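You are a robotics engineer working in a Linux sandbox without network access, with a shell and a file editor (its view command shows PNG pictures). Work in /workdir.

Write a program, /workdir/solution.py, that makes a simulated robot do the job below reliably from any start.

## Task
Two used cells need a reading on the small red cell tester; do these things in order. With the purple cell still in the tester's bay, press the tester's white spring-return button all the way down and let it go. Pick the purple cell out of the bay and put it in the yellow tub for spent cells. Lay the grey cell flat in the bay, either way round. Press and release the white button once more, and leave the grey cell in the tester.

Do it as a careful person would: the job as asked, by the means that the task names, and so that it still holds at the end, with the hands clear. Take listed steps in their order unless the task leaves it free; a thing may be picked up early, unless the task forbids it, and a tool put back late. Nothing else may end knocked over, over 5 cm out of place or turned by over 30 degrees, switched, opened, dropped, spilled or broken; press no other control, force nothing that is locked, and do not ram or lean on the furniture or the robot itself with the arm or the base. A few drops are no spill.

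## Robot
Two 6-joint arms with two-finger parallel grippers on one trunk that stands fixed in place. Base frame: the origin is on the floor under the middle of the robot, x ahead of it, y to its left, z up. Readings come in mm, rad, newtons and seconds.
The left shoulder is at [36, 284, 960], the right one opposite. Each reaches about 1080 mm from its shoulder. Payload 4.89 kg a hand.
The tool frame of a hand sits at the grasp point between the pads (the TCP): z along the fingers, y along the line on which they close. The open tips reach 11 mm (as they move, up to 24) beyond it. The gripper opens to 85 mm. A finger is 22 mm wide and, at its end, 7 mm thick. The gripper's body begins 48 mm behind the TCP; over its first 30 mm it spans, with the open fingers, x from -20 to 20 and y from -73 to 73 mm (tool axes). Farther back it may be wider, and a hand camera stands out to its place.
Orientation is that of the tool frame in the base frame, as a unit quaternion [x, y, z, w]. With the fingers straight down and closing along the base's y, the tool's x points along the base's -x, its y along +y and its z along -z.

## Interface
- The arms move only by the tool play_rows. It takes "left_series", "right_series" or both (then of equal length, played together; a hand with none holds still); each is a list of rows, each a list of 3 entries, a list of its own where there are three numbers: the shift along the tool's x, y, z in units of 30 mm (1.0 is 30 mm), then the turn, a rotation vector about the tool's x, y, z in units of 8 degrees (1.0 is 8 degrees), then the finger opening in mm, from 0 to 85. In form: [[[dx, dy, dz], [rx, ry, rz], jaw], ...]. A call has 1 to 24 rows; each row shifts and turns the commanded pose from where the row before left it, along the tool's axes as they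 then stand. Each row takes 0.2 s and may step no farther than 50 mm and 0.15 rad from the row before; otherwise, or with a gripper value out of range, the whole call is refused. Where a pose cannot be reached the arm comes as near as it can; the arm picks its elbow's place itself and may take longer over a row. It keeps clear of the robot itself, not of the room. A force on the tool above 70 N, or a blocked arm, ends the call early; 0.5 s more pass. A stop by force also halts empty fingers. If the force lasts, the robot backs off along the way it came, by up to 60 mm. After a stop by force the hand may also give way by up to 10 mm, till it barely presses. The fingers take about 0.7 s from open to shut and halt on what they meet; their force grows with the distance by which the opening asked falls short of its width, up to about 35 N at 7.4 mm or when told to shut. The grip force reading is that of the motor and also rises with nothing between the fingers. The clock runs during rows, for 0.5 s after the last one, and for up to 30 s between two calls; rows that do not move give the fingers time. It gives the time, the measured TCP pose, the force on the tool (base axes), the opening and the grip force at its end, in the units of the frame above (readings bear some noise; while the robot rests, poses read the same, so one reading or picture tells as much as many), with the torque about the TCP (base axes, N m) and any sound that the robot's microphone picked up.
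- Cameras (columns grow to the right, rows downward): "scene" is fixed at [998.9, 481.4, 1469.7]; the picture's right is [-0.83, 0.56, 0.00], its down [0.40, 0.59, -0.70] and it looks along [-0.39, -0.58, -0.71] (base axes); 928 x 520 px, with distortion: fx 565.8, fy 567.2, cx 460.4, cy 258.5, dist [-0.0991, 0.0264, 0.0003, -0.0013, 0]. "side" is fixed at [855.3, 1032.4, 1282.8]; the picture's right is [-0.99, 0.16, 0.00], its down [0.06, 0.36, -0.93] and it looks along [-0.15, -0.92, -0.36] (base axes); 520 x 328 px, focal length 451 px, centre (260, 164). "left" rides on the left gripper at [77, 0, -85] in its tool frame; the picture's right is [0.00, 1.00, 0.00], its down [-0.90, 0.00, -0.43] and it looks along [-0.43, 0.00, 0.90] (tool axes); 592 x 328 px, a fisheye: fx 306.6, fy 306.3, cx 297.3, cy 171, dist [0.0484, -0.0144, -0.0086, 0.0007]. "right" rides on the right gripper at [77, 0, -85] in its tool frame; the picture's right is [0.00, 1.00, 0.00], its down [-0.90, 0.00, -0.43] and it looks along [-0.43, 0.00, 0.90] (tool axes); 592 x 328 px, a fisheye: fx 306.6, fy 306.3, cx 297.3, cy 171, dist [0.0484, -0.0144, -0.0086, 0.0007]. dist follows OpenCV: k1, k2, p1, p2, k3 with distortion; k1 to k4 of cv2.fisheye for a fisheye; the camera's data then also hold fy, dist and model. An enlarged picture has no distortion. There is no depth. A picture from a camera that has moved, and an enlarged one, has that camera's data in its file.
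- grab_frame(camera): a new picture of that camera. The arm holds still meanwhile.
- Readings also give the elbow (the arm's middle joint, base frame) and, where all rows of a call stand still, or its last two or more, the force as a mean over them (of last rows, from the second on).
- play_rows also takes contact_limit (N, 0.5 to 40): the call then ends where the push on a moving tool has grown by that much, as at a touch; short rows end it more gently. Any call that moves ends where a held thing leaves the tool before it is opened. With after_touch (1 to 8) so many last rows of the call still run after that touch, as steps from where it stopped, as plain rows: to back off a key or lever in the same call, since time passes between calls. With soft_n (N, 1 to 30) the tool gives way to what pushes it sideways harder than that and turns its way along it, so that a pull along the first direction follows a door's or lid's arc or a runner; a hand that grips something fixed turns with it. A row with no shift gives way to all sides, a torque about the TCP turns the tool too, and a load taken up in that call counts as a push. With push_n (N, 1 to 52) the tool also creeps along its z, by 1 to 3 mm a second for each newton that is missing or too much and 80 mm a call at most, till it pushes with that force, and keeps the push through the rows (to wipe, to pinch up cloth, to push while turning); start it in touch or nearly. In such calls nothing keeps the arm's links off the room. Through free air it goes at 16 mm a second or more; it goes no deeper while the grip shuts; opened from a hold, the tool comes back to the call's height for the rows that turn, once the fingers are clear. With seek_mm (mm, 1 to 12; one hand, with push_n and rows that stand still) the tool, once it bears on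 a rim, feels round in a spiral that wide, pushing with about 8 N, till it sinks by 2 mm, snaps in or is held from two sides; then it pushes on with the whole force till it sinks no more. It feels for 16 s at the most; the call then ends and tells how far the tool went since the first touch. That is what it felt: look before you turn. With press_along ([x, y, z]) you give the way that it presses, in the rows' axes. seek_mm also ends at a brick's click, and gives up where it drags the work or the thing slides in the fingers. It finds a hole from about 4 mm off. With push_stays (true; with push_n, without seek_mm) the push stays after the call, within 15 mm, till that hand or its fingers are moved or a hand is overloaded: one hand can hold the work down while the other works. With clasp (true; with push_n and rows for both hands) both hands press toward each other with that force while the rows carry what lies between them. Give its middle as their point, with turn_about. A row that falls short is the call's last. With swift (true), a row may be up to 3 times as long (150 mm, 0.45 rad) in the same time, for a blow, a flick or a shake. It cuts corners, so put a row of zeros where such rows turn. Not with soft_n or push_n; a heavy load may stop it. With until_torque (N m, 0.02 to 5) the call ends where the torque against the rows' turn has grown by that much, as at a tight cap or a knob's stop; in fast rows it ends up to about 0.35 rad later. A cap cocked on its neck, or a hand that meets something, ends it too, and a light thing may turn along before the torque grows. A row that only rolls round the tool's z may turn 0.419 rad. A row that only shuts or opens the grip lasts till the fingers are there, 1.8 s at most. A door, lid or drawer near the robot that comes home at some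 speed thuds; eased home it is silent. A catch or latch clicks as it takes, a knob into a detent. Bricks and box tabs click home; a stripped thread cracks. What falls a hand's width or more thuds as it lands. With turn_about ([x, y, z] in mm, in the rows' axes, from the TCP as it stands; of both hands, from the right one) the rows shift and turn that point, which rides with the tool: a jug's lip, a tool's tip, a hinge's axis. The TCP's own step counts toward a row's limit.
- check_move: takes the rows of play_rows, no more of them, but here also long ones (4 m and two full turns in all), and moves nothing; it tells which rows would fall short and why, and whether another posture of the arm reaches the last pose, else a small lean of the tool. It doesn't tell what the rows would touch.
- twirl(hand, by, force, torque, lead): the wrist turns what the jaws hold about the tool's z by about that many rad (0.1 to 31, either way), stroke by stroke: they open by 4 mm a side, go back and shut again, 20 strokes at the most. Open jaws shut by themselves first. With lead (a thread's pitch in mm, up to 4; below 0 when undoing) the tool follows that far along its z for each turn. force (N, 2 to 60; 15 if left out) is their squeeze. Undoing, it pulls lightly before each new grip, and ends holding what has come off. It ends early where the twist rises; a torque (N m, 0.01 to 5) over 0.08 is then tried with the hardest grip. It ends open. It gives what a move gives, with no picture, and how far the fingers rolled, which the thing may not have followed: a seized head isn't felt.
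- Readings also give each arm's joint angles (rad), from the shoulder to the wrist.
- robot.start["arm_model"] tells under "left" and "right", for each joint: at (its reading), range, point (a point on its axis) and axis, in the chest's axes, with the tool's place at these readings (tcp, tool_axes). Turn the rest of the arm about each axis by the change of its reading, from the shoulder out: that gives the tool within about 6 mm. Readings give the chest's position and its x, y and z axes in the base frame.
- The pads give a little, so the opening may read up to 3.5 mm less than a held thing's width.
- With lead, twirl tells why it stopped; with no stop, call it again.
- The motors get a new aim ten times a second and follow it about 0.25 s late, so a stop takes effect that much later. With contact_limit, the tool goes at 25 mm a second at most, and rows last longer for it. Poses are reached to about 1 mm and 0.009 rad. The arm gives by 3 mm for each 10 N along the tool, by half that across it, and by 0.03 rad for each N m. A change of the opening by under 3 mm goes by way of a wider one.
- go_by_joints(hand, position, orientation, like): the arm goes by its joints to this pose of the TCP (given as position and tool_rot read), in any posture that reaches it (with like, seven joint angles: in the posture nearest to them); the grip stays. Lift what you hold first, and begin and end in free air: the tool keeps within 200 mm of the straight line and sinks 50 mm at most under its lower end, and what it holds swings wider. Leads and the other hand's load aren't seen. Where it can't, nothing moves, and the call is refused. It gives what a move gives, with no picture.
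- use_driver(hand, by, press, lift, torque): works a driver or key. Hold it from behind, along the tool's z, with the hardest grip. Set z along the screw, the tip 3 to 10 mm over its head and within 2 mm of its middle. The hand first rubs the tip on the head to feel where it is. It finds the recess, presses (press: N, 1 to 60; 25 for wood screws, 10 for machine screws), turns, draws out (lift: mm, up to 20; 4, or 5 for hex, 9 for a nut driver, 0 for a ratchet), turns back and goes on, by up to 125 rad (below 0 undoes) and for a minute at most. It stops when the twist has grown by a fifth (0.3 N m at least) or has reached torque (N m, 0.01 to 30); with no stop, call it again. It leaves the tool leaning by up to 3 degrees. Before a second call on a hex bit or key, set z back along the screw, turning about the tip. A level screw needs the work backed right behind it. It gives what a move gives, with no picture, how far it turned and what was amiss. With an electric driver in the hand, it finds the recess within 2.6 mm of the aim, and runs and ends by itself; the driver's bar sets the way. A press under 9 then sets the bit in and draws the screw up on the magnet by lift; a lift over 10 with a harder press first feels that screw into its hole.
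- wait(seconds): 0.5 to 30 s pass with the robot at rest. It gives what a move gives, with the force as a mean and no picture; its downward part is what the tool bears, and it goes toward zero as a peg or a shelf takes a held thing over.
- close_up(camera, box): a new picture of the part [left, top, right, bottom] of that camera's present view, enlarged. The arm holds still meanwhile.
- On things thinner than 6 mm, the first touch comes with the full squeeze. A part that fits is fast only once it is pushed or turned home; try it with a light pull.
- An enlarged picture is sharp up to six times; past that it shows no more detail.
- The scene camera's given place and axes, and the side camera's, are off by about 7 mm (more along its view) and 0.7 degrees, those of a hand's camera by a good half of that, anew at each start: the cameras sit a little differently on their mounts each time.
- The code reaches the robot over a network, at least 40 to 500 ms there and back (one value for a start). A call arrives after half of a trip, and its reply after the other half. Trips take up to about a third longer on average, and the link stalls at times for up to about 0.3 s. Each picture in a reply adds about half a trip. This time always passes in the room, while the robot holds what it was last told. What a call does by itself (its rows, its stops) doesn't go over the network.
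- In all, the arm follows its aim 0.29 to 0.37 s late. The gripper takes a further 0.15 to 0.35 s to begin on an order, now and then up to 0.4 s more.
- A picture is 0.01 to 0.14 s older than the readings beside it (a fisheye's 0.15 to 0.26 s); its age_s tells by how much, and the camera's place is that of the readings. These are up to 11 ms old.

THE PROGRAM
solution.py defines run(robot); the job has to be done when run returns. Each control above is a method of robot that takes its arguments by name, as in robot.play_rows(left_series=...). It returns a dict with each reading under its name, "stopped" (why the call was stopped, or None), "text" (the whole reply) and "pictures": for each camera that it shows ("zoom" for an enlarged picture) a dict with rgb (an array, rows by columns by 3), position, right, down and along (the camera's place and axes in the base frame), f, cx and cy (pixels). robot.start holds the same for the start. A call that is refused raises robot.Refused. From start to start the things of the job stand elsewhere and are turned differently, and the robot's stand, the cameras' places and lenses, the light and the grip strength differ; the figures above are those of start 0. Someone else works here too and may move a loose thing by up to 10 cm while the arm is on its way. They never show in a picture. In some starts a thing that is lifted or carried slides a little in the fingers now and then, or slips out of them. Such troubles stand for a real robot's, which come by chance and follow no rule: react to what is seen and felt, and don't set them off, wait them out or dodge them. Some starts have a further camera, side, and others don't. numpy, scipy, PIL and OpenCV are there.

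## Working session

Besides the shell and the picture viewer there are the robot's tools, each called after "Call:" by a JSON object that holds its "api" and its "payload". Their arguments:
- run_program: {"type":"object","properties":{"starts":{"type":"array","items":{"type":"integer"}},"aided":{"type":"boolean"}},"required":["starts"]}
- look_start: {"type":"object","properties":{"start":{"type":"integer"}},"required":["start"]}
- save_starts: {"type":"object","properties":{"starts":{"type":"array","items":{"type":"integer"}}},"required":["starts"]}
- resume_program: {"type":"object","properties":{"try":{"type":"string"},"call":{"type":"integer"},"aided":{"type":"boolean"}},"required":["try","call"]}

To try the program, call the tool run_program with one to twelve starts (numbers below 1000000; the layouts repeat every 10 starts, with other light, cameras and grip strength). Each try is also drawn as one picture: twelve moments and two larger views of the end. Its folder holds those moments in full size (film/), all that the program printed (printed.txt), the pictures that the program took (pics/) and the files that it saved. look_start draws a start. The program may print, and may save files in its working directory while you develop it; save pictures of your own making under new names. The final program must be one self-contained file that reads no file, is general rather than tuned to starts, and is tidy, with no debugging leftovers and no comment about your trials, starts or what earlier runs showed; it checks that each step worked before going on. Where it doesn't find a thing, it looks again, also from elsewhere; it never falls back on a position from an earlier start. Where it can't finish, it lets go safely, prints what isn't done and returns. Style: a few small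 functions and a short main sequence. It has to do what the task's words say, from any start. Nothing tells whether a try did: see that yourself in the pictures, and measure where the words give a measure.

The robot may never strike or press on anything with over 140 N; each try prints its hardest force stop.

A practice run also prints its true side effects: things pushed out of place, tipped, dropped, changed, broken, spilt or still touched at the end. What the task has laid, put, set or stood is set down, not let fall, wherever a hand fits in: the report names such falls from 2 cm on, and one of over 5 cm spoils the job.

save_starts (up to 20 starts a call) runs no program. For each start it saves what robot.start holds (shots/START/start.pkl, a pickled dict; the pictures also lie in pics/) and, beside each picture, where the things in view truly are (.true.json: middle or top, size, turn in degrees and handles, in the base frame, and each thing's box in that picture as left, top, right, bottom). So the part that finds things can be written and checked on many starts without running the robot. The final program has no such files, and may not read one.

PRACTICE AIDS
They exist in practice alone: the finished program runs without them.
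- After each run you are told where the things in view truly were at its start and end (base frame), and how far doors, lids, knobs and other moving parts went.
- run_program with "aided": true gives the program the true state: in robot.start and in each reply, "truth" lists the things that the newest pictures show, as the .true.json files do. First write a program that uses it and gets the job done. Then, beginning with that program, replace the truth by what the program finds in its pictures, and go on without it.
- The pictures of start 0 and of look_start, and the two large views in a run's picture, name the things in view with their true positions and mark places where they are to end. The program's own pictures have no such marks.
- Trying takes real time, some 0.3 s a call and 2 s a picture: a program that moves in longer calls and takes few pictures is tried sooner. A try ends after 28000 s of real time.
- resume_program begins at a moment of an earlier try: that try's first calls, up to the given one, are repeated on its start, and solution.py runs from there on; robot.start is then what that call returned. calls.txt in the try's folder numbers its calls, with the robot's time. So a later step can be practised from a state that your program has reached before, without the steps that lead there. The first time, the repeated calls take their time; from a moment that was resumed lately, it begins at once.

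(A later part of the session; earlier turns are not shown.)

View /workdir/pics/m0.png

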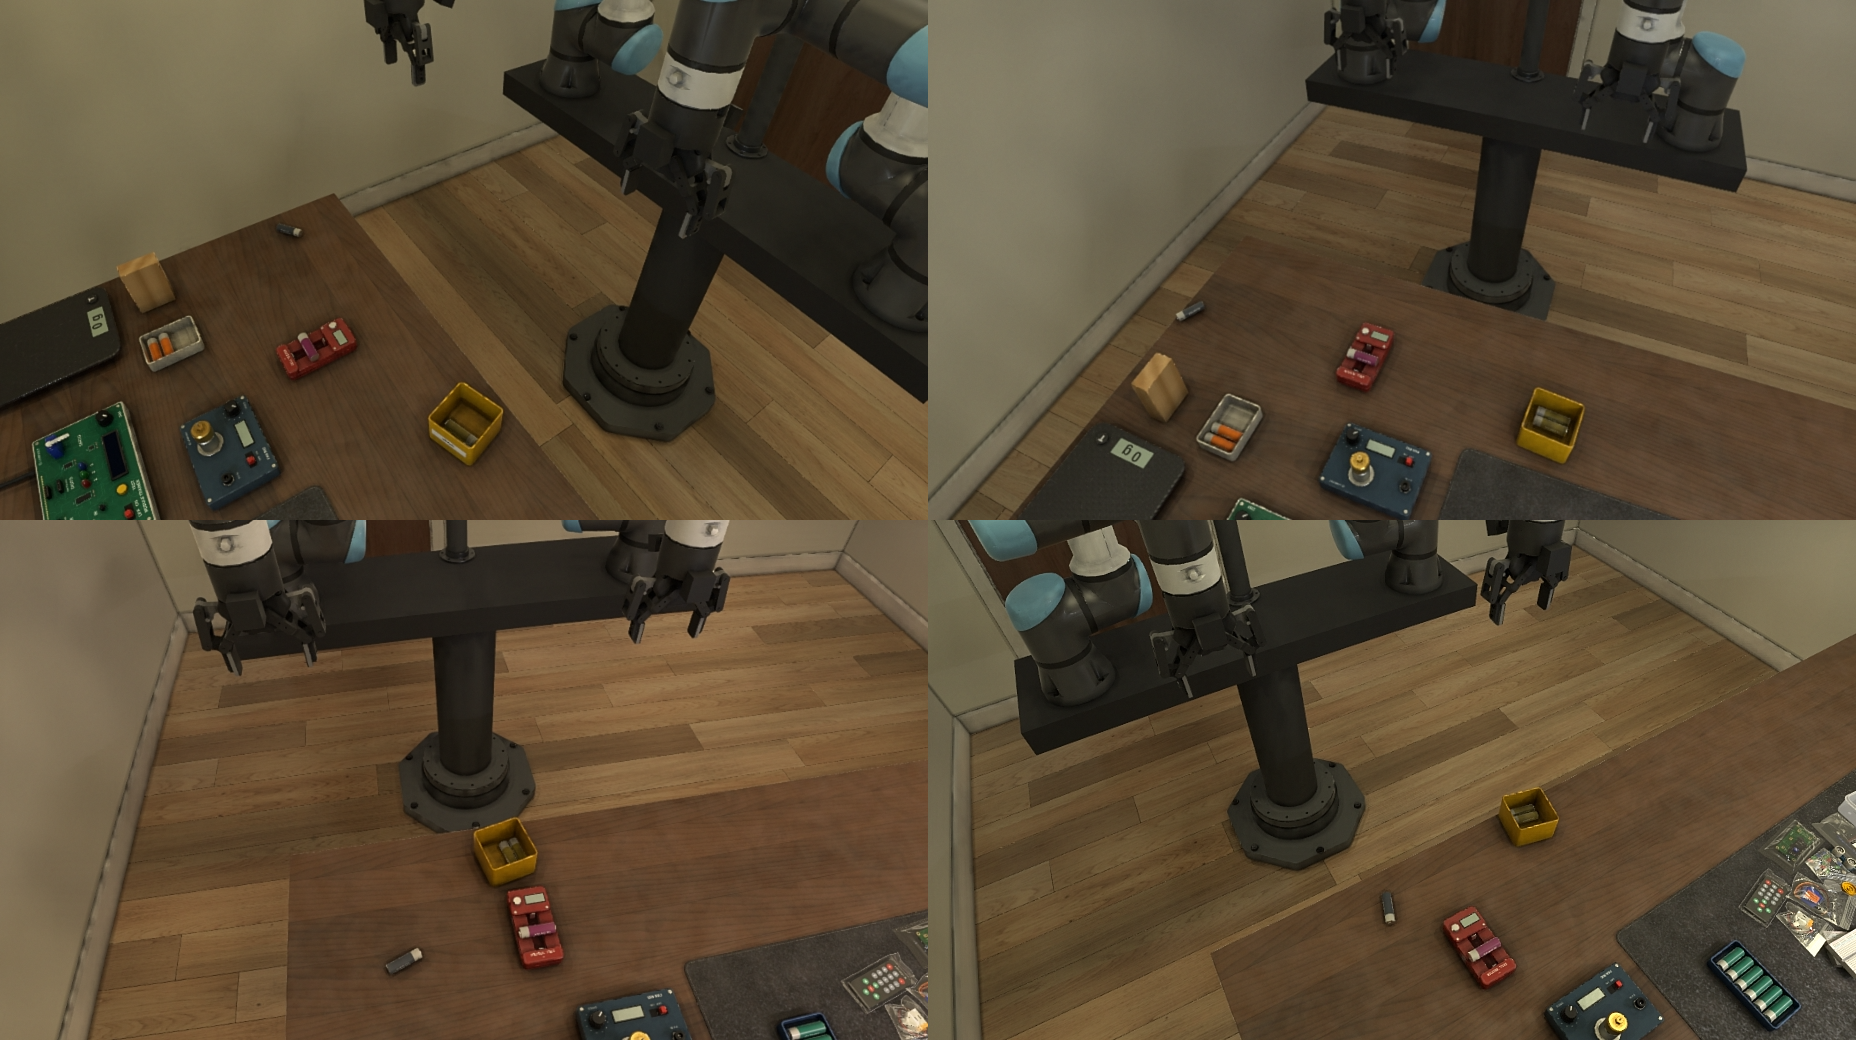

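View /workdir/pics/m4.png

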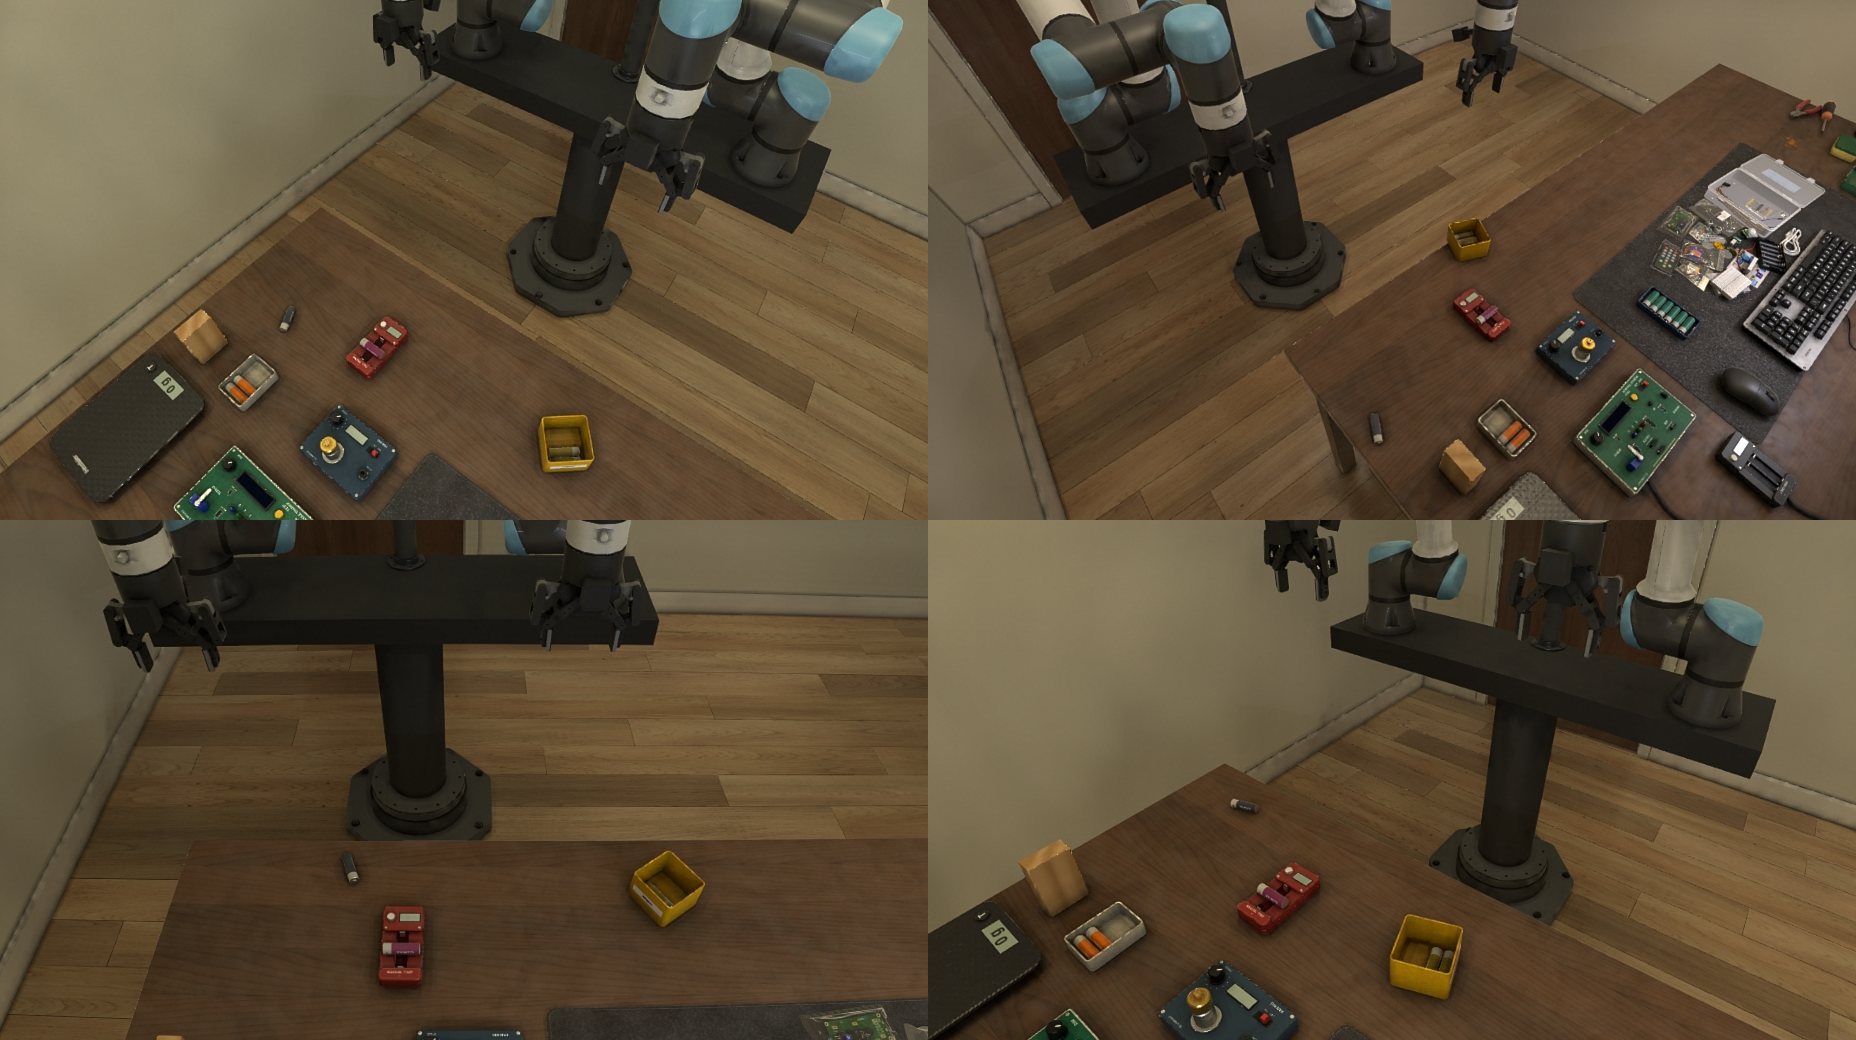

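View /workdir/pics/m8.png

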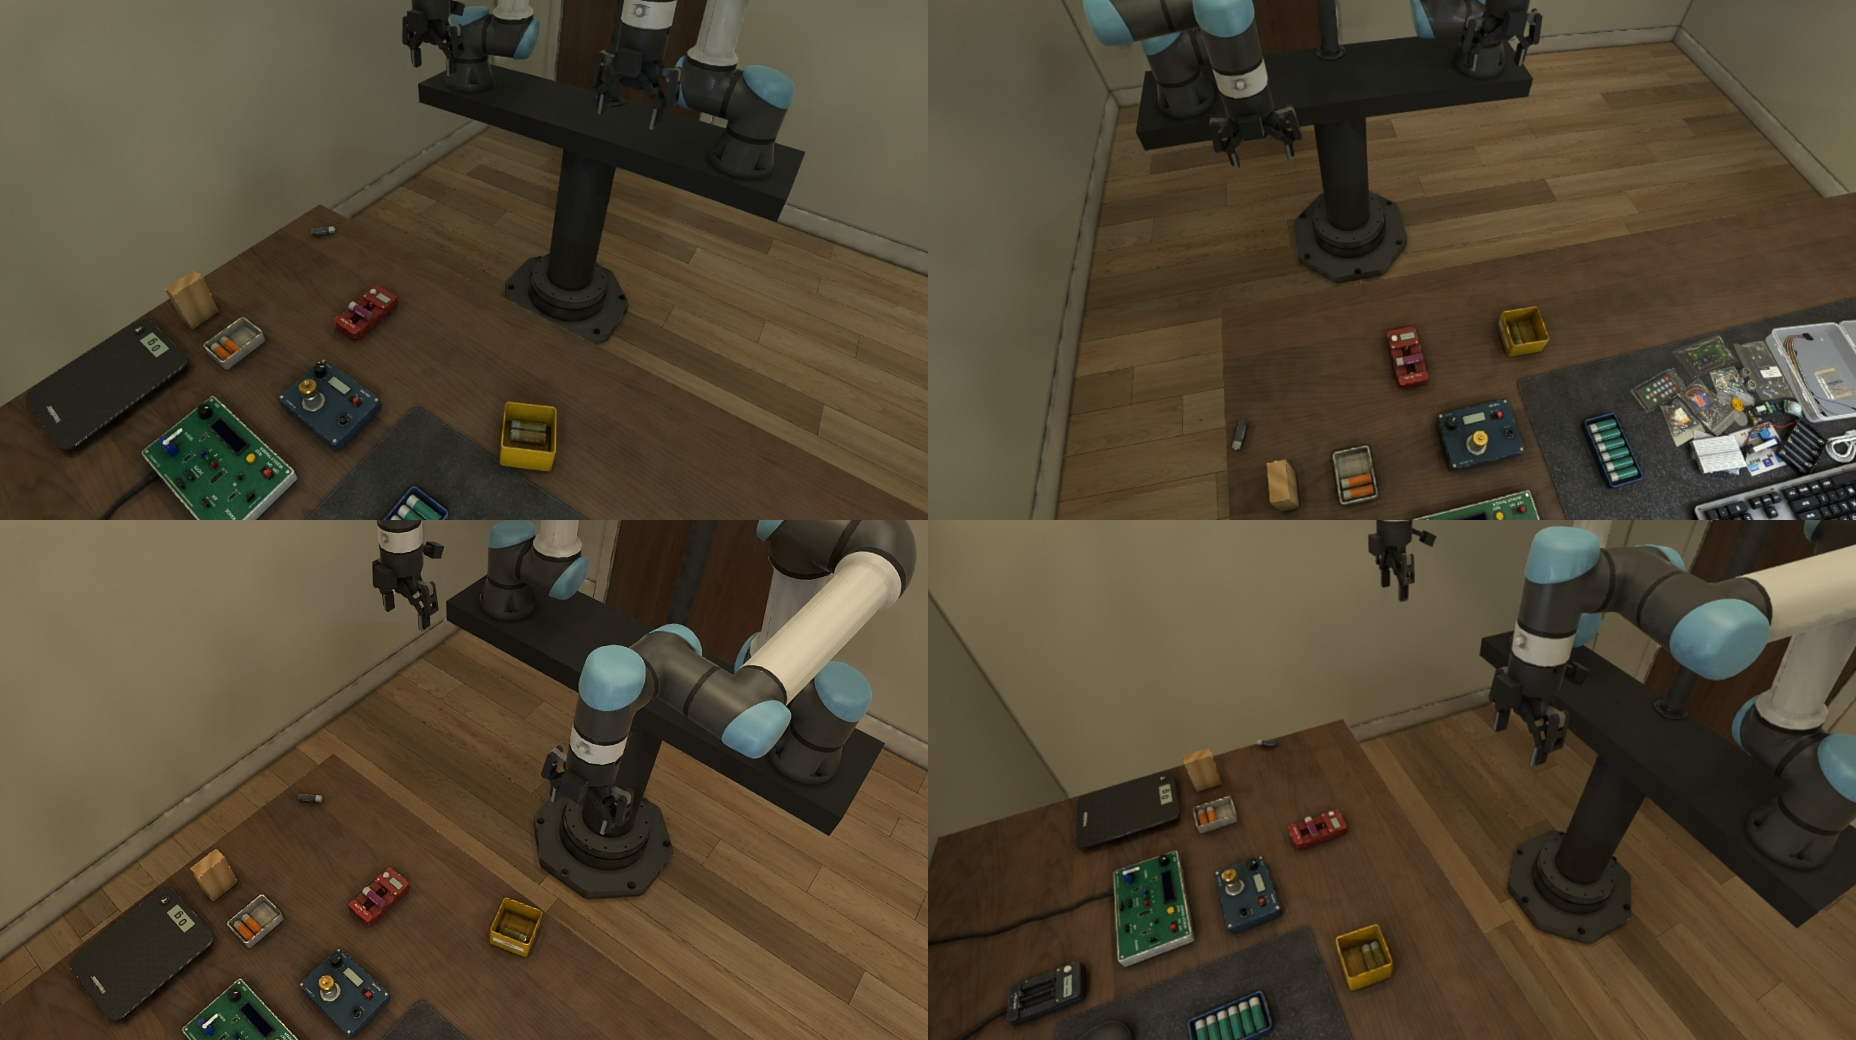

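```bash
cd /workdir; cat > lib0.py <<'E'
import numpy as np, cv2
from scipy.spatial.transform import Rotation as Rot

def down(yaw_deg, lean_deg=0.0):
    return Rot.from_euler('z', yaw_deg, degrees=True) * Rot.from_quat([0,1,0,0]) * Rot.from_euler('y', lean_deg, degrees=True)

class Arm:
    def __init__(s, robot, side):
        s.robot, s.side = robot, side
        s.jaw = 85.0
        s.take(robot.start)
    def take(s, r):
        s.r = r
        s.p = np.array(r[s.side+'_position'], float)
        s.R = Rot.from_quat(r[s.side+'_tool_rot'])
        return r
    def rows(s, p, R, jaw, step=40.0, turn=0.13):
        rv = (s.R.inv()*R).as_rotvec()
        d = np.array(p,float)-s.p
        n = int(max(1, np.ceil(np.linalg.norm(d)/step), np.ceil(np.linalg.norm(rv)/turn)))
        rows=[]
        for i in range(n):
            Ri = s.R*Rot.from_rotvec(rv*i/n)
            rows.append([list(map(float,Ri.inv().apply(d/n)/30)), list(map(float,np.degrees(rv/n)/8)), float(jaw)])
        return rows
    def go(s, p, R=None, jaw=None, step=40.0, **kw):
        R = s.R if R is None else R
        s.jaw = s.jaw if jaw is None else jaw
        rows = s.rows(p,R,s.jaw,step)
        for i in range(0,len(rows),24):
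            r = s.take(s.robot.play_rows(**{s.side+'_series':rows[i:i+24]}, **kw))
        print('go', np.round(p,1), '->', s.p, r['stopped'], r[s.side+'_contact_force'], r[s.side+'_opening'], list(r['pictures']), r['clock'])
        return r
E
cat lib0.py > solution.py; cat >> solution.py <<'E'

def run(robot):
    a = Arm(robot,'right')
    r = robot.close_up(camera='scene', box=[260,300,380,390])
    print(r['text'])
    print({k:(v if k!='rgb' else v.shape) for k,v in r['pictures']['zoom'].items()})
    r = a.go([900,-50,950], down(0)); print(r['text'])
    r = robot.grab_frame(camera='right'); print(r['text'])
    a.go([900,-50,850], down(0))
    r = robot.grab_frame(camera='right')
    r = robot.close_up(camera='right', box=[200,60,400,260])
    print({k:(v if k!='rgb' else v.shape) for k,v in r['pictures']['zoom'].items()})
    a.go([900,-50,850], down(90))
    r = robot.grab_frame(camera='right')
    r = robot.close_up(camera='right', box=[200,60,400,260])
    a.go([900,-50,850], down(-90))
    r = robot.grab_frame(camera='right')
    r = robot.close_up(camera='right', box=[200,60,400,260])
    a.go([900,-50,850], down(-90), jaw=0)
    r = robot.wait(seconds=1)
    print(r['text'])
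    r = robot.grab_frame(camera='right')
    r = robot.check_move(right_series=a.rows([1200,400,800],down(0),0,step=400,turn=1)); print(r['text']); print(r.keys())
E
```

```text
(no output)
```

Call:
{"api": "run_program", "payload": {"starts": [0], "aided": true}}

```text
start 0: the program ran to its end; ended at 18 s after 17 calls; force stops 0; side effects: none; picture: runs/002_start0/film.png
truly, at the start (base frame, mm): cell tester test button middle [863.0, -67.0, 773.0], slid to -0.0 (shut 0.0, open 2.0); used purple alkaline cell middle [912.0, -50.0, 776.0], turned -90.0 degrees; spent cell tub top [784.0, 186.0, 752.0], turned 108.0 degrees; used grey alkaline cell middle [832.0, -333.0, 757.0], turned 126.0 degrees; cell tester bay top [912.0, -50.0, 762.0], turned -90.0 degrees; spent cell tub middle [784.0, 186.0, 775.0], turned 108.0 degrees; spent alkaline cell middle [793.0, 189.0, 759.0], turned 108.0 degrees; spent alkaline cell middle [808.0, 194.0, 759.0], turned 108.0 degrees
truly, at the end (base frame, mm): cell tester test button middle [863.0, -67.0, 773.0], slid to -0.0 (shut 0.0, open 2.0); used purple alkaline cell middle [912.0, -50.0, 776.0], turned -90.0 degrees; spent cell tub top [784.0, 186.0, 752.0], turned 108.0 degrees; used grey alkaline cell middle [832.0, -333.0, 757.0], turned 126.0 degrees; cell tester bay top [912.0, -50.0, 762.0], turned -90.0 degrees; contact leaf middle [887.0, -50.0, 770.0], slid to -0.0 (shut 0.0, open 3.0); cell tester middle [900.0, -50.0, 763.0], turned -90.0 degrees; speed knob middle [1045.0, -6.0, 782.0], turned to 0.0 degrees (shut 0.0, open 270.0); fan rig shaft middle [1088.0, 26.0, 821.0], turned to 0.0 degrees (shut 0.0, open 360.0); fan rig switch middle [1049.0, 80.0, 779.0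], slid to 0.0 (shut 0.0, open 8.0); fan rig middle [1070.0, 40.0, 783.0], turned -90.0 degrees; tray of used cells middle [1090.0, -185.0, 761.0], turned -90.0 degrees; rechargeable cell middle [1099.0, -185.0, 759.0], turned -90.0 degrees; rechargeable cell middle [1117.0, -185.0, 759.0], turned -90.0 degrees; spent cell tub middle [784.0, 186.0, 775.0], turned 108.0 degrees; spent alkaline cell middle [808.0, 194.0, 759.0], turned 108.0 degrees
truly, parts that move: cell tester test button slides from 0 (shut) to 2 (open) mm: -0 at the start, -0 to -0 on the way, -0 at the end; contact leaf slides from 0 (shut) to 3 (open) mm: -0 at the start, -0 to -0 on the way, -0 at the end; speed knob turns from 0 (shut) to 270 (open) degrees: 0 at the start, 0 to 0 on the way, 0 at the end; fan rig shaft turns from 0 (shut) to 360 (open) degrees: 0 at the start, 0 to 0 on the way, 0 at the end; fan rig switch slides from 0 (shut) to 8 (open) mm: 0 at the start, 0 to 0 on the way, 0 at the end
051.1]
left_tool_rot: [0.0, 1.0, 0.0, 0.0]
left_contact_force: [0.2, -0.5, -0.6]
left_wrist_torque: [0.0, 0.02, 0.01]
left_opening: 85.1
left_gripper_force: 0.1
left_joint angles: [0.176, 0.031, 0.0, 1.775, 1.806, 1.571, 0.176]
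left_elbow: [72.0, 412.9, 1387.9]
right_position: [878.4, -65.9, 956.9]
right_tool_rot: [0.0, 1.0, 0.0, 0.001]
right_contact_force: [-0.1, 0.3, 1.3]
right_wrist_torque: [0.01, -0.02, 0.04]
right_opening: 85.4
right_gripper_force: 0.1
right_joint angles: [0.258, 1.258, 0.0, 0.033, 1.293, 1.571, 0.258]
right_elbow: [449.7, -308.8, 1091.0]
right hand out of reach, approached as far as the arm can: row 10 (row 10: joint 3 at its end (1 is at the shoulder); short by 27.0 mm and 0.0 rad)
right joints allow a turn about the tool's z of: [2.793, -3.316]
chest position: [0.1, 0.1, 960.1]
chest axes: [[1.0, 0.0, 0.0], [0.0, 1.0, 0.0], [0.0, 0.0, 1.0]]
taken
go [900 -50 850] -> [899.1 -49.9 849.6] None [0.5, 0.2, 0.4] 85.4 [] 5.3
{'position': array([821. , -49.9, 933.4]), 'right': array([4.0e-04, 1.0e+00, 1.1e-03]), 'down': array([ 9.013e-01, -9.000e-04,  4.333e-01]), 'along': array([ 4.333e-01,  8.000e-04, -9.013e-01]), 'f': 844.5, 'cx': 287.3, 'cy': 330.3, 'age_s': 0.235, 'rgb': (592, 592, 3)}
go [900 -50 850] -> [898.9 -49.3 849.4] None [-0.3, 0.7, 0.2] 85.4 [] 9.4
go [900 -50 850] -> [898.7 -49.4 849.2] None [0.2, -0.1, -0.6] 85.4 [] 12.1
go [900 -50 850] -> [898.1 -49.8 848.7] None [0.1, -0.8, 0.7] 0.1 [] 16.1
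clock: 17.7
left_position: [523.1, 201.2, 1051.1]
left_tool_rot: [0.0, 1.0, 0.0, 0.0]
left_contact_force: [-0.5, 0.0, 0.7]
left_mean force: [0.07, 0.11, -0.05]
left_wrist_torque: [0.0, -0.03, 0.0]
left_opening: 85.1
left_gripper_force: 0.0
left_joint angles: [0.176, 0.031, 0.0, 1.775, 1.806, 1.571, 0.176]
left_elbow: [72.0, 412.9, 1387.9]
right_position: [898.3, -49.8, 848.9]
right_tool_rot: [0.996, 0.093, 0.001, -0.002]
right_contact_force: [0.2, -0.1, -0.3]
right_mean force: [-0.1, 0.07, 0.06]
right_wrist_torque: [0.01, 0.01, 0.0]
right_opening: 0.1
right_gripper_force: 27.7
right_joint angles: [0.269, 1.386, 0.0, 0.052, 1.438, 1.567, -3.06]
right_elbow: [462.1, -301.9, 1037.5]
chest position: [0.1, 0.1, 960.1]
chest axes: [[1.0, 0.0, 0.0], [0.0, 1.0, 0.0], [0.0, 0.0, 1.0]]
right hand would fall short: row 1, 2, 3 (row 1: joint 3, 6 at its end (1 is at the shoulder); short by 179.0 mm and 0.977 rad; no clear posture reaches the last pose from here)
dict_keys(['stopped', 'text', 'right hand would fall short', 'truth', 'pictures'])
```

```bash
cd /workdir; ls runs runs/002_start0 runs/002_start0/pics; cat runs/002_start0/calls.txt; head -60 runs/002_start0/printed.txt
```

```text
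runs:
002_start0

runs/002_start0:
calls.txt
film
film.png
pics
printed.txt
solution.py

runs/002_start0/pics:
000_left.json
000_left.png
000_right.json
000_right.png
000_scene.json
000_scene.png
000_side.json
000_side.png
001_zoom.json
001_zoom.png
003_right.json
003_right.png
006_right.json
006_right.png
007_zoom.json
007_zoom.png
009_right.json
009_right.png
010_zoom.json
010_zoom.png
014_right.json
014_right.png
015_zoom.json
015_zoom.png
019_right.json
019_right.png
1 0.1 s close_up
2 3.5 s play_rows
3 3.6 s grab_frame
4 5.3 s play_rows
5 5.5 s grab_frame
6 5.7 s close_up
7 9.4 s play_rows
8 9.5 s grab_frame
9 9.8 s close_up
10 11.1 s play_rows
11 12.1 s play_rows
12 12.3 s grab_frame
13 12.5 s close_up
14 16.1 s play_rows
15 17.7 s wait
16 17.9 s grab_frame
17 18.1 s check_move
5.64 times; it has an f, cx and cy of its own
{'position': array([ 998.9,  481.4, 1469.7]), 'right': array([-0.8295,  0.5585,  0.    ]), 'down': array([ 0.3962,  0.5884, -0.7049]), 'along': array([-0.3937, -0.5847, -0.7093]), 'f': 3191.0, 'cx': 1264.9, 'cy': -233.9, 'age_s': 0.026, 'rgb': (518, 928, 3)}
go [900 -50 950] -> [878.4 -65.9 956.9] None [-0.1, 0.3, 1.3] 85.4 [] 3.5
clock: 3.5
left_position: [523.1, 201.2, 1051.1]
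left_tool_rot: [0.0, 1.0, 0.0, 0.0]
left_contact_force: [0.2, -0.5, -0.6]
left_wrist_torque: [0.0, 0.02, 0.01]
left_opening: 85.1
left_gripper_force: 0.1
left_joint angles: [0.176, 0.031, 0.0, 1.775, 1.806, 1.571, 0.176]
left_elbow: [72.0, 412.9, 1387.9]
right_position: [878.4, -65.9, 956.9]
right_tool_rot: [0.0, 1.0, 0.0, 0.001]
right_contact_force: [-0.1, 0.3, 1.3]
right_wrist_torque: [0.01, -0.02, 0.04]
right_opening: 85.4
right_gripper_force: 0.1
right_joint angles: [0.258, 1.258, 0.0, 0.033, 1.293, 1.571, 0.258]
right_elbow: [449.7, -308.8, 1091.0]
right hand out of reach, approached as far as the arm can: row 10 (row 10: joint 3 at its end (1 is at the shoulder); short by 27.0 mm and 0.0 rad)
right joints allow a turn about the tool's z of: [2.793, -3.316]
chest position: [0.1, 0.1, 960.1]
chest axes: [[1.0, 0.0, 0.0], [0.0, 1.0, 0.0], [0.0, 0.0, 1.0]]
taken
go [900 -50 850] -> [899.1 -49.9 849.6] None [0.5, 0.2, 0.4] 85.4 [] 5.3
{'position': array([821. , -49.9, 933.4]), 'right': array([4.0e-04, 1.0e+00, 1.1e-03]), 'down': array([ 9.013e-01, -9.000e-04,  4.333e-01]), 'along': array([ 4.333e-01,  8.000e-04, -9.013e-01]), 'f': 844.5, 'cx': 287.3, 'cy': 330.3, 'age_s': 0.235, 'rgb': (592, 592, 3)}
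go [900 -50 850] -> [898.9 -49.3 849.4] None [-0.3, 0.7, 0.2] 85.4 [] 9.4
go [900 -50 850] -> [898.7 -49.4 849.2] None [0.2, -0.1, -0.6] 85.4 [] 12.1
go [900 -50 850] -> [898.1 -49.8 848.7] None [0.1, -0.8, 0.7] 0.1 [] 16.1
clock: 17.7
left_position: [523.1, 201.2, 1051.1]
left_tool_rot: [0.0, 1.0, 0.0, 0.0]
left_contact_force: [-0.5, 0.0, 0.7]
left_mean force: [0.07, 0.11, -0.05]
left_wrist_torque: [0.0, -0.03, 0.0]
left_opening: 85.1
left_gripper_force: 0.0
left_joint angles: [0.176, 0.031, 0.0, 1.775, 1.806, 1.571, 0.176]
left_elbow: [72.0, 412.9, 1387.9]
right_position: [898.3, -49.8, 848.9]
right_tool_rot: [0.996, 0.093, 0.001, -0.002]
right_contact_force: [0.2, -0.1, -0.3]
right_mean force: [-0.1, 0.07, 0.06]
right_wrist_torque: [0.01, 0.01, 0.0]
right_opening: 0.1
right_gripper_force: 27.7
right_joint angles: [0.269, 1.386, 0.0, 0.052, 1.438, 1.567, -3.06]
right_elbow: [462.1, -301.9, 1037.5]
chest position: [0.1, 0.1, 960.1]
chest axes: [[1.0, 0.0, 0.0], [0.0, 1.0, 0.0], [0.0, 0.0, 1.0]]
right hand would fall short: row 1, 2, 3 (row 1: joint 3, 6 at its end (1 is at the shoulder); short by 179.0 mm and 0.977 rad; no clear posture reaches the last pose from here)
dict_keys(['stopped', 'text', 'right hand would fall short', 'truth', 'pictures'])
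```

View /workdir/runs/002_start0/film.png

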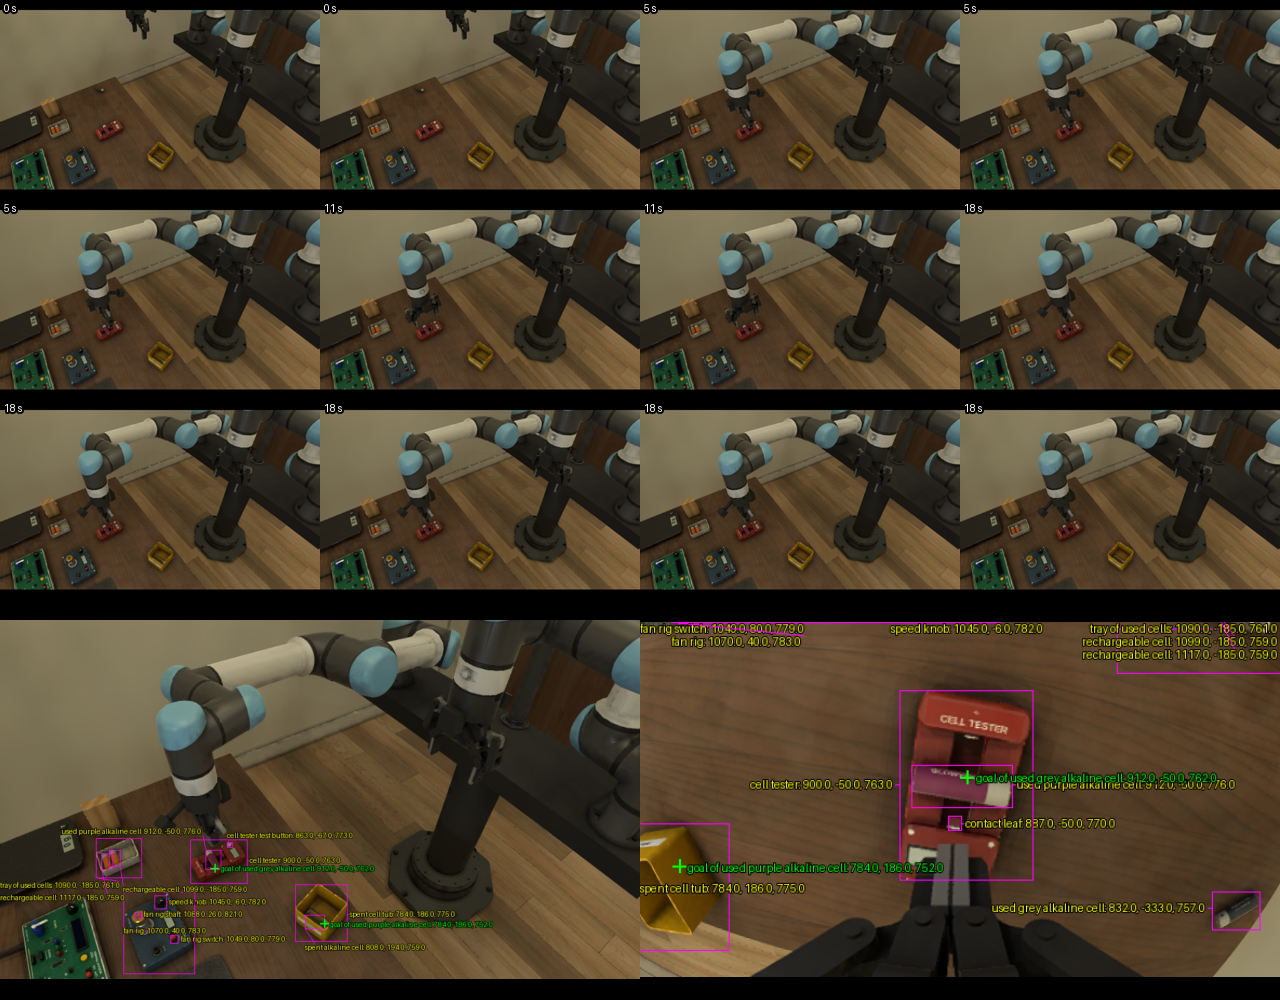

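```bash
cd /workdir; python3 -c "
import cv2,numpy as np
d='runs/002_start0/pics/'
a=[cv2.imread(d+n+'.png') for n in ['007_zoom','010_zoom','015_zoom']]
b=[cv2.imread(d+n+'.png') for n in ['006_right','009_right','019_right']]
cv2.imwrite('pics/a.png',np.vstack([np.hstack(a),np.hstack(b)]))
"
```

```text
(no output)
```

View /workdir/pics/a.png

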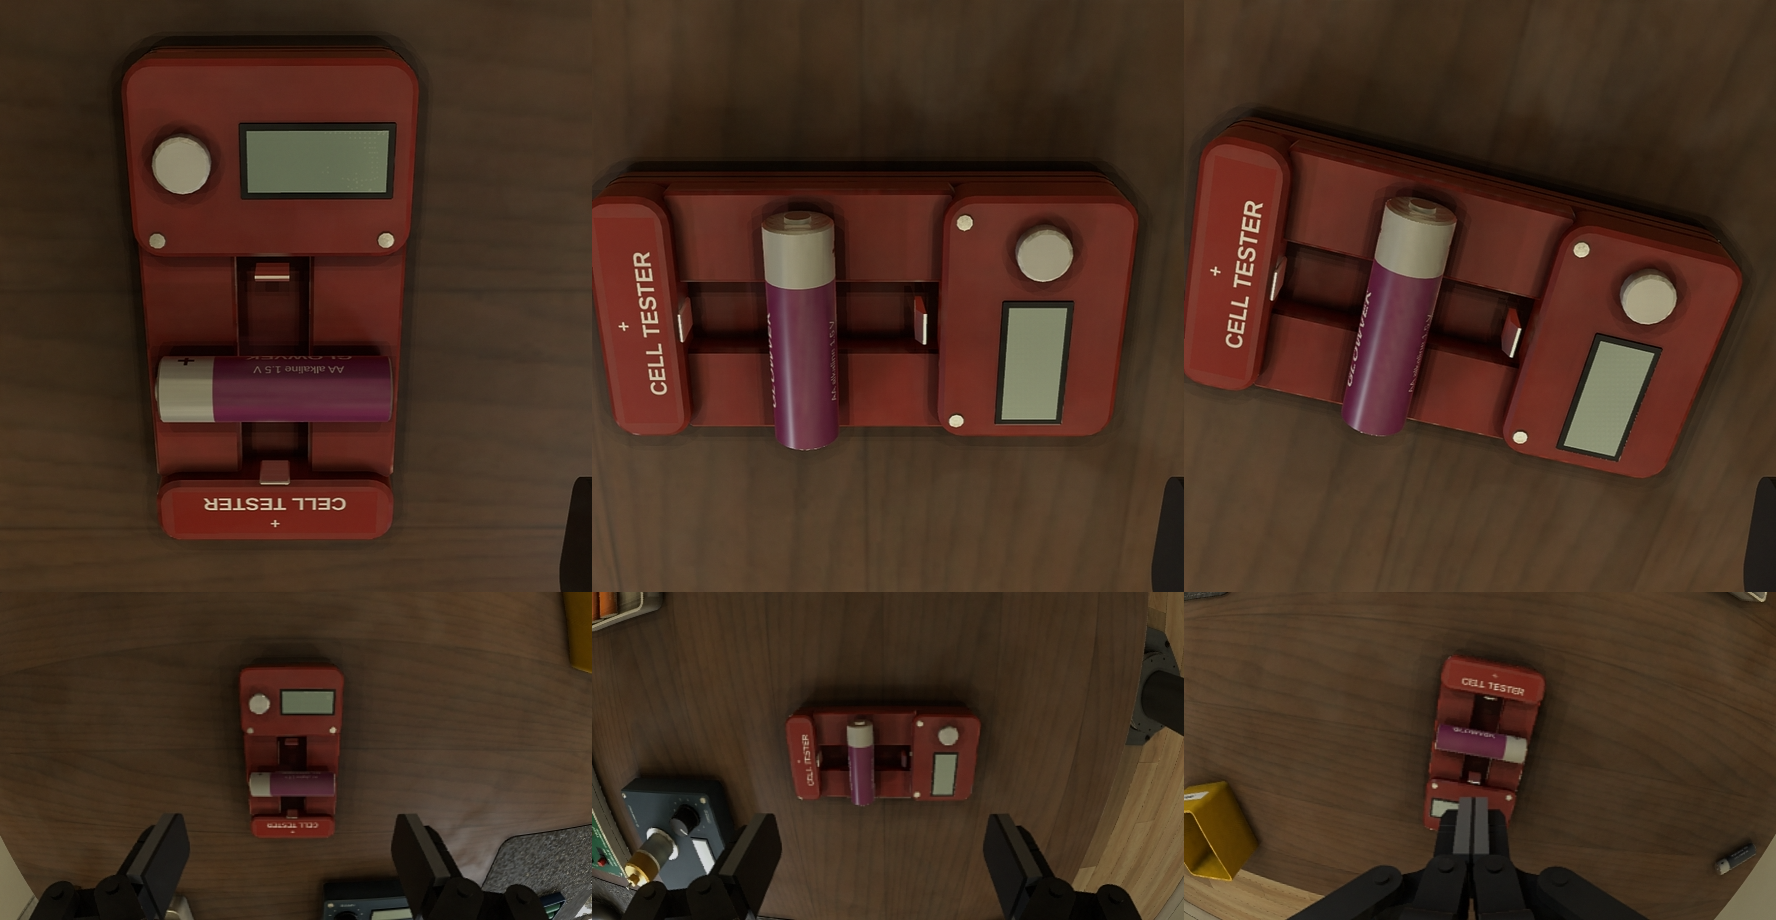

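View /workdir/runs/002_start0/pics/001_zoom.png

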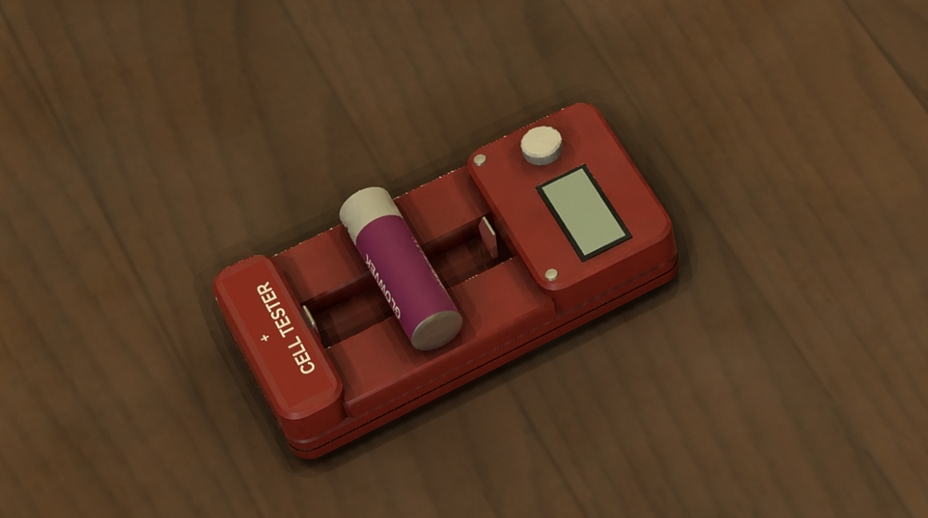

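```bash
cd /workdir; cat > kin.py <<'E'
import numpy as np, pickle
from scipy.spatial.transform import Rotation as Rot
s=pickle.load(open('shots/0/start.pkl','rb'))
def fk(side,q):
    m=s['arm_model'][side]
    R=np.eye(3);t=np.zeros(3)
    for a,p,ax,qq in zip(m['at'],m['point'],m['axis'],q):
        Ri=Rot.from_rotvec(np.array(ax)*(qq-a)).as_matrix(); p=np.array(p)
        t=t+R@(p-Ri@p); R=R@Ri
    return R@np.array(m['tcp'])+t+[0,0,960], R@np.array(m['tool_axes']).T
if __name__=='__main__':
    print(fk('right',[0.258, 1.258, 0.0, 0.033, 1.293, 1.571, 0.258]))
    print(fk('right',[0.269, 1.386, 0.0, 0.052, 1.438, 1.567, -3.06]))
    for i in range(4):
      s=pickle.load(open(f'shots/{i}/start.pkl','rb'))
      for side in ['left','right']:
        m=s['arm_model'][side];P=np.array(m['point']);A=np.array(m['axis'])
        n=A[1]
        pr=lambda v:v-n*(v@n)
        print(side,P[0],np.linalg.norm(pr(P[3]-P[1])),np.linalg.norm(pr(P[4]-P[3])),(P[5]-P[0])@n,(P[6]-P[5])@A[5],np.linalg.norm(pr(np.array(m['tcp'])-P[5])-A[5]*((np.array(m['tcp'])-P[5])@A[5])),m['range'][6])
E
python3 kin.py
```

```text
(array([878.37607914, -65.53732118, 957.27601694]), array([[-9.99997658e-01,  2.00408329e-05,  2.17342966e-03],
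       [ 2.06127836e-05,  9.99999990e-01,  2.63136222e-04],
       [-2.17340434e-03,  2.63180406e-04, -9.99997608e-01]]))
(array([897.98209678, -49.08960272, 848.03051621]), array([[ 9.82494209e-01,  1.86291429e-01, -8.20501701e-04],
       [ 1.86293187e-01, -9.82487584e-01,  3.61176811e-03],
       [-1.33271290e-04, -3.70139513e-03, -9.99993146e-01]]))
left [ 60. 420.   0.] 425.0074816179578 391.98800809472175 -133.98604 99.96712000000004 242.10000025307576 [-3.05433, 3.05433]
right [  60. -420.    0.] 425.03615147900234 392.0230092837606 134.04402000000002 -100.00716 242.00000001370196 [-3.05433, 3.05433]
left [ 60. 420.   0.] 425.0387586743237 392.0985073325581 -133.95857999999998 99.97401000000004 242.0200145973169 [-3.05433, 3.05433]
right [  60. -420.    0.] 424.9995115588119 391.961945733522 134.03196 -100.02689999999997 242.03001004063034 [-3.05433, 3.05433]
left [ 60. 420.   0.] 425.03338730175454 392.0572148450276 -134.07398 100.04544000000006 242.0000001101048 [-3.05433, 3.05433]
right [  60. -420.    0.] 424.9656363784532 391.9866016814001 133.99179 -99.98663999999998 242.10000002238868 [-3.05433, 3.05433]
left [ 60. 420.   0.] 425.0483542520202 391.96890018365843 -133.9582 99.93115999999998 242.03000855118904 [-3.05433, 3.05433]
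right [  60. -420.    0.] 424.9571508395774 392.0527555251792 134.02317 -99.95660999999997 242.02998885794608 [-3.05433, 3.05433]
```

```bash
cd /workdir; cat > lib0.py <<'E'
import numpy as np, cv2, pickle
from scipy.spatial.transform import Rotation as Rot

def down(yaw_deg, lean_deg=0.0):
    return Rot.from_euler('z', yaw_deg, degrees=True) * Rot.from_quat([0,1,0,0]) * Rot.from_euler('y', -lean_deg, degrees=True)

class Arm:
    def __init__(s, robot, side):
        s.robot, s.side = robot, side
        s.jaw = 85.0
        s.take(robot.start)
        s.log=[]
    def take(s, r):
        s.r = r
        s.p = np.array(r[s.side+'_position'], float)
        s.R = Rot.from_quat(r[s.side+'_tool_rot'])
        s.F = np.array(r[s.side+'_contact_force'])
        return r
    def rows(s, p, R, jaw, step=40.0, turn=0.13):
        rv = (s.R.inv()*R).as_rotvec()
        d = np.array(p,float)-s.p
        n = int(max(1, np.ceil(np.linalg.norm(d)/step), np.ceil(np.linalg.norm(rv)/turn)))
        rows=[]
        for i in range(n):
            Ri = s.R*Rot.from_rotvec(rv*i/n)
            rows.append([list(map(float,Ri.inv().apply(d/n)/30)), list(map(float,np.degrees(rv/n)/8)), float(jaw)])
        return rows
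    def go(s, p, R=None, jaw=None, step=40.0, hold=0, **kw):
        R = s.R if R is None else R
        s.jaw = s.jaw if jaw is None else jaw
        rows = s.rows(p,R,s.jaw,step)+[[[0,0,0],[0,0,0],s.jaw]]*hold
        for i in range(0,len(rows),24):
            r = s.take(s.robot.play_rows(**{s.side+'_series':rows[i:i+24]}, **kw))
            if r['stopped']: break
        extra=[k for k in r if not k.startswith(('left_','right_','chest')) and k not in('stopped','text','clock','pictures','truth') and 'allow' not in k]
        print('go', np.round(p,1), '->', s.p, 'rot err',np.degrees((R*s.R.inv()).as_rotvec()).round(2), r['stopped'], r[s.side+'_contact_force'], r.get(s.side+'_mean force'), r[s.side+'_opening'], 'elb',r[s.side+'_joint angles'][3], r['clock'], {k:r[k] for k in extra})
        return r
    def shot(s, box=None, cam=None):
        cam=cam or s.side
        r = s.robot.close_up(camera=cam, box=box) if box else s.robot.grab_frame(camera=cam)
        pic=list(r['pictures'].values())[0]
        s.log.append(dict(pic=pic,p=r[s.side+'_position'],q=r[s.side+'_tool_rot'],w=r[s.side+'_opening'],cam=cam,truth=r.get('truth')))
        return pic
    def save(s):
        pickle.dump(s.log,open(s.side+'_log.pkl','wb'))
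def proj(pic,P):
    d=np.array(P)-pic['position']
    x,y,z=d@pic['right'],d@pic['down'],d@pic['along']
    if pic.get('model')=='fisheye':
        r=np.hypot(x,y);th=np.arctan2(r,z);k=pic['dist']
        s=th*(1+k[0]*th**2+k[1]*th**4+k[2]*th**6+k[3]*th**8)/r
        return np.array([pic['cx']+pic['f']*x*s,pic['cy']+pic['fy']*y*s])
    x,y=x/z,y/z
    if 'dist' in pic:
        k=pic['dist'];r2=x*x+y*y;s=1+k[0]*r2+k[1]*r2*r2;x,y=x*s,y*s
    return np.array([pic['cx']+pic['f']*x,pic['cy']+pic.get('fy',pic['f'])*y])
def boxat(pic,P,h):
    u,v=proj(pic,P);return [int(u-h),int(v-h),int(u+h),int(v+h)]
E
cat lib0.py > solution.py; cat >> solution.py <<'E'

def run(robot):
    a = Arm(robot,'right')
    def aim(P,yaw,lean,dist):
        R=down(yaw,lean)
        return np.array(P)-R.apply(np.array([77,0,-85])+dist*np.array([-0.43,0,0.903])),R
    for yaw,lean,dist in [(0,10,190),(45,20,190),(90,25,200),(90,40,230),(135,0,190),(180,-20,190),(135,-10,190),(45,0,190),(-45,15,190)]:
        p,R=aim([900,-50,770],yaw,lean,dist)
        a.go(p,R)
        pic=a.shot()
        a.shot(boxat(pic,[900,-50,770],110))
        if yaw in(90,0):
            a.shot(boxat(pic,[887,-50,770],35));a.shot(boxat(pic,[937,-50,770],35))
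    p=[850,-180,900]
    for i in range(4): a.go(p,down(0,0))
    for i in range(3): a.go(a.p,a.R)
    sc=robot.start['pictures']['scene']
    for w in (85,30,14,0):
        a.go(p,down(-20,0),jaw=w,hold=5)
        a.shot(boxat(sc,np.array(p)+[0,0,50],80),'scene')
        a.shot(boxat(robot.start['pictures']['side'],np.array(p)+[0,0,50],45),'side')
        a.shot([197,150,397,328])
    for w,lean in ((0,0),(14,0),(30,0),(60,0),(0,25),(0,-15)):
        a.go([830,-180,800],down(0,lean),jaw=w,hold=4)
        r=a.go([830,-180,760],down(0,lean),step=2.5,contact_limit=3)
        r=a.take(robot.wait(seconds=0.5)); print('  touch',w,lean,a.p,r['right_mean force'])
        a.go([830,-180,800])
    print(r['text'])
    a.save()
E
```

```text
(no output)
```

Call:
{"api": "run_program", "payload": {"starts": [0]}}

```text
start 0: the program crashed; ended at 3 s after 2 calls; force stops 0; side effects: none; picture: runs/003_start0/film.png
truly, at the start (base frame, mm): cell tester test button middle [863.0, -67.0, 773.0], slid to -0.0 (shut 0.0, open 2.0); used purple alkaline cell middle [912.0, -50.0, 776.0], turned -90.0 degrees; spent cell tub top [784.0, 186.0, 752.0], turned 108.0 degrees; used grey alkaline cell middle [832.0, -333.0, 757.0], turned 126.0 degrees; cell tester bay top [912.0, -50.0, 762.0], turned -90.0 degrees; spent cell tub middle [784.0, 186.0, 775.0], turned 108.0 degrees; spent alkaline cell middle [793.0, 189.0, 759.0], turned 108.0 degrees; spent alkaline cell middle [808.0, 194.0, 759.0], turned 108.0 degrees
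truly, at the end (base frame, mm): cell tester test button middle [863.0, -67.0, 773.0], slid to -0.0 (shut 0.0, open 2.0); used purple alkaline cell middle [912.0, -50.0, 776.0], turned -90.0 degrees; spent cell tub top [784.0, 186.0, 752.0], turned 108.0 degrees; used grey alkaline cell middle [832.0, -333.0, 757.0], turned 126.0 degrees; cell tester bay top [912.0, -50.0, 762.0], turned -90.0 degrees; contact leaf middle [887.0, -50.0, 770.0], slid to -0.0 (shut 0.0, open 3.0); cell tester middle [900.0, -50.0, 763.0], turned -90.0 degrees; speed knob middle [1045.0, -6.0, 782.0], turned to 0.0 degrees (shut 0.0, open 270.0); fan rig shaft middle [1088.0, 26.0, 821.0], turned to 0.0 degrees (shut 0.0, open 360.0); fan rig switch middle [1049.0, 80.0, 779.0], slid to 0.0 (shut 0.0, open 8.0); fan rig middle [1070.0, 40.0, 783.0], turned -90.0 degrees; spent cell tub middle [784.0, 186.0, 775.0], turned 108.0 degrees; tray of used cells middle [1090.0, -185.0, 761.0], turned -90.0 degrees; spent alkaline cell middle [808.0, 194.0, 759.0], turned 108.0 degrees; spent alkaline cell middle [793.0, 189.0, 759.0], turned 108.0 degrees; rechargeable cell middle [1099.0, -185.0, 759.0], turned -90.0 degrees
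truly, parts that move: cell tester test button slides from 0 (shut) to 2 (open) mm: -0 at the start, -0 to -0 on the way, -0 at the end; speed knob turns from 0 (shut) to 270 (open) degrees: 0 at the start, 0 to 0 on the way, 0 at the end; fan rig shaft turns from 0 (shut) to 360 (open) degrees: 0 at the start, 0 to 0 on the way, 0 at the end; fan rig switch slides from 0 (shut) to 8 (open) mm: 0 at the start, 0 to 0 on the way, 0 at the end; contact leaf slides from 0 (shut) to 3 (open) mm: -0 at the start, -0 to -0 on the way, -0 at the end
go [880.3 -50.  854.4] -> [879.4 -50.2 857.4] rot err [-0.02 -0.24  0.23] None [0.5, -0.3, 1.0] None 85.4 elb 0.74 3.0 {}
Traceback (most recent call last):
  File "solution.py", line 68, in run
    pic=a.shot()
  File "solution.py", line 42, in shot
    s.log.append(dict(pic=pic,p=r[s.side+'_position'],q=r[s.side+'_tool_rot'],w=r[s.side+'_opening'],cam=cam,truth=r.get('truth')))
                                ~^^^^^^^^^^^^^^^^^^^^
KeyError: 'right_position'
```

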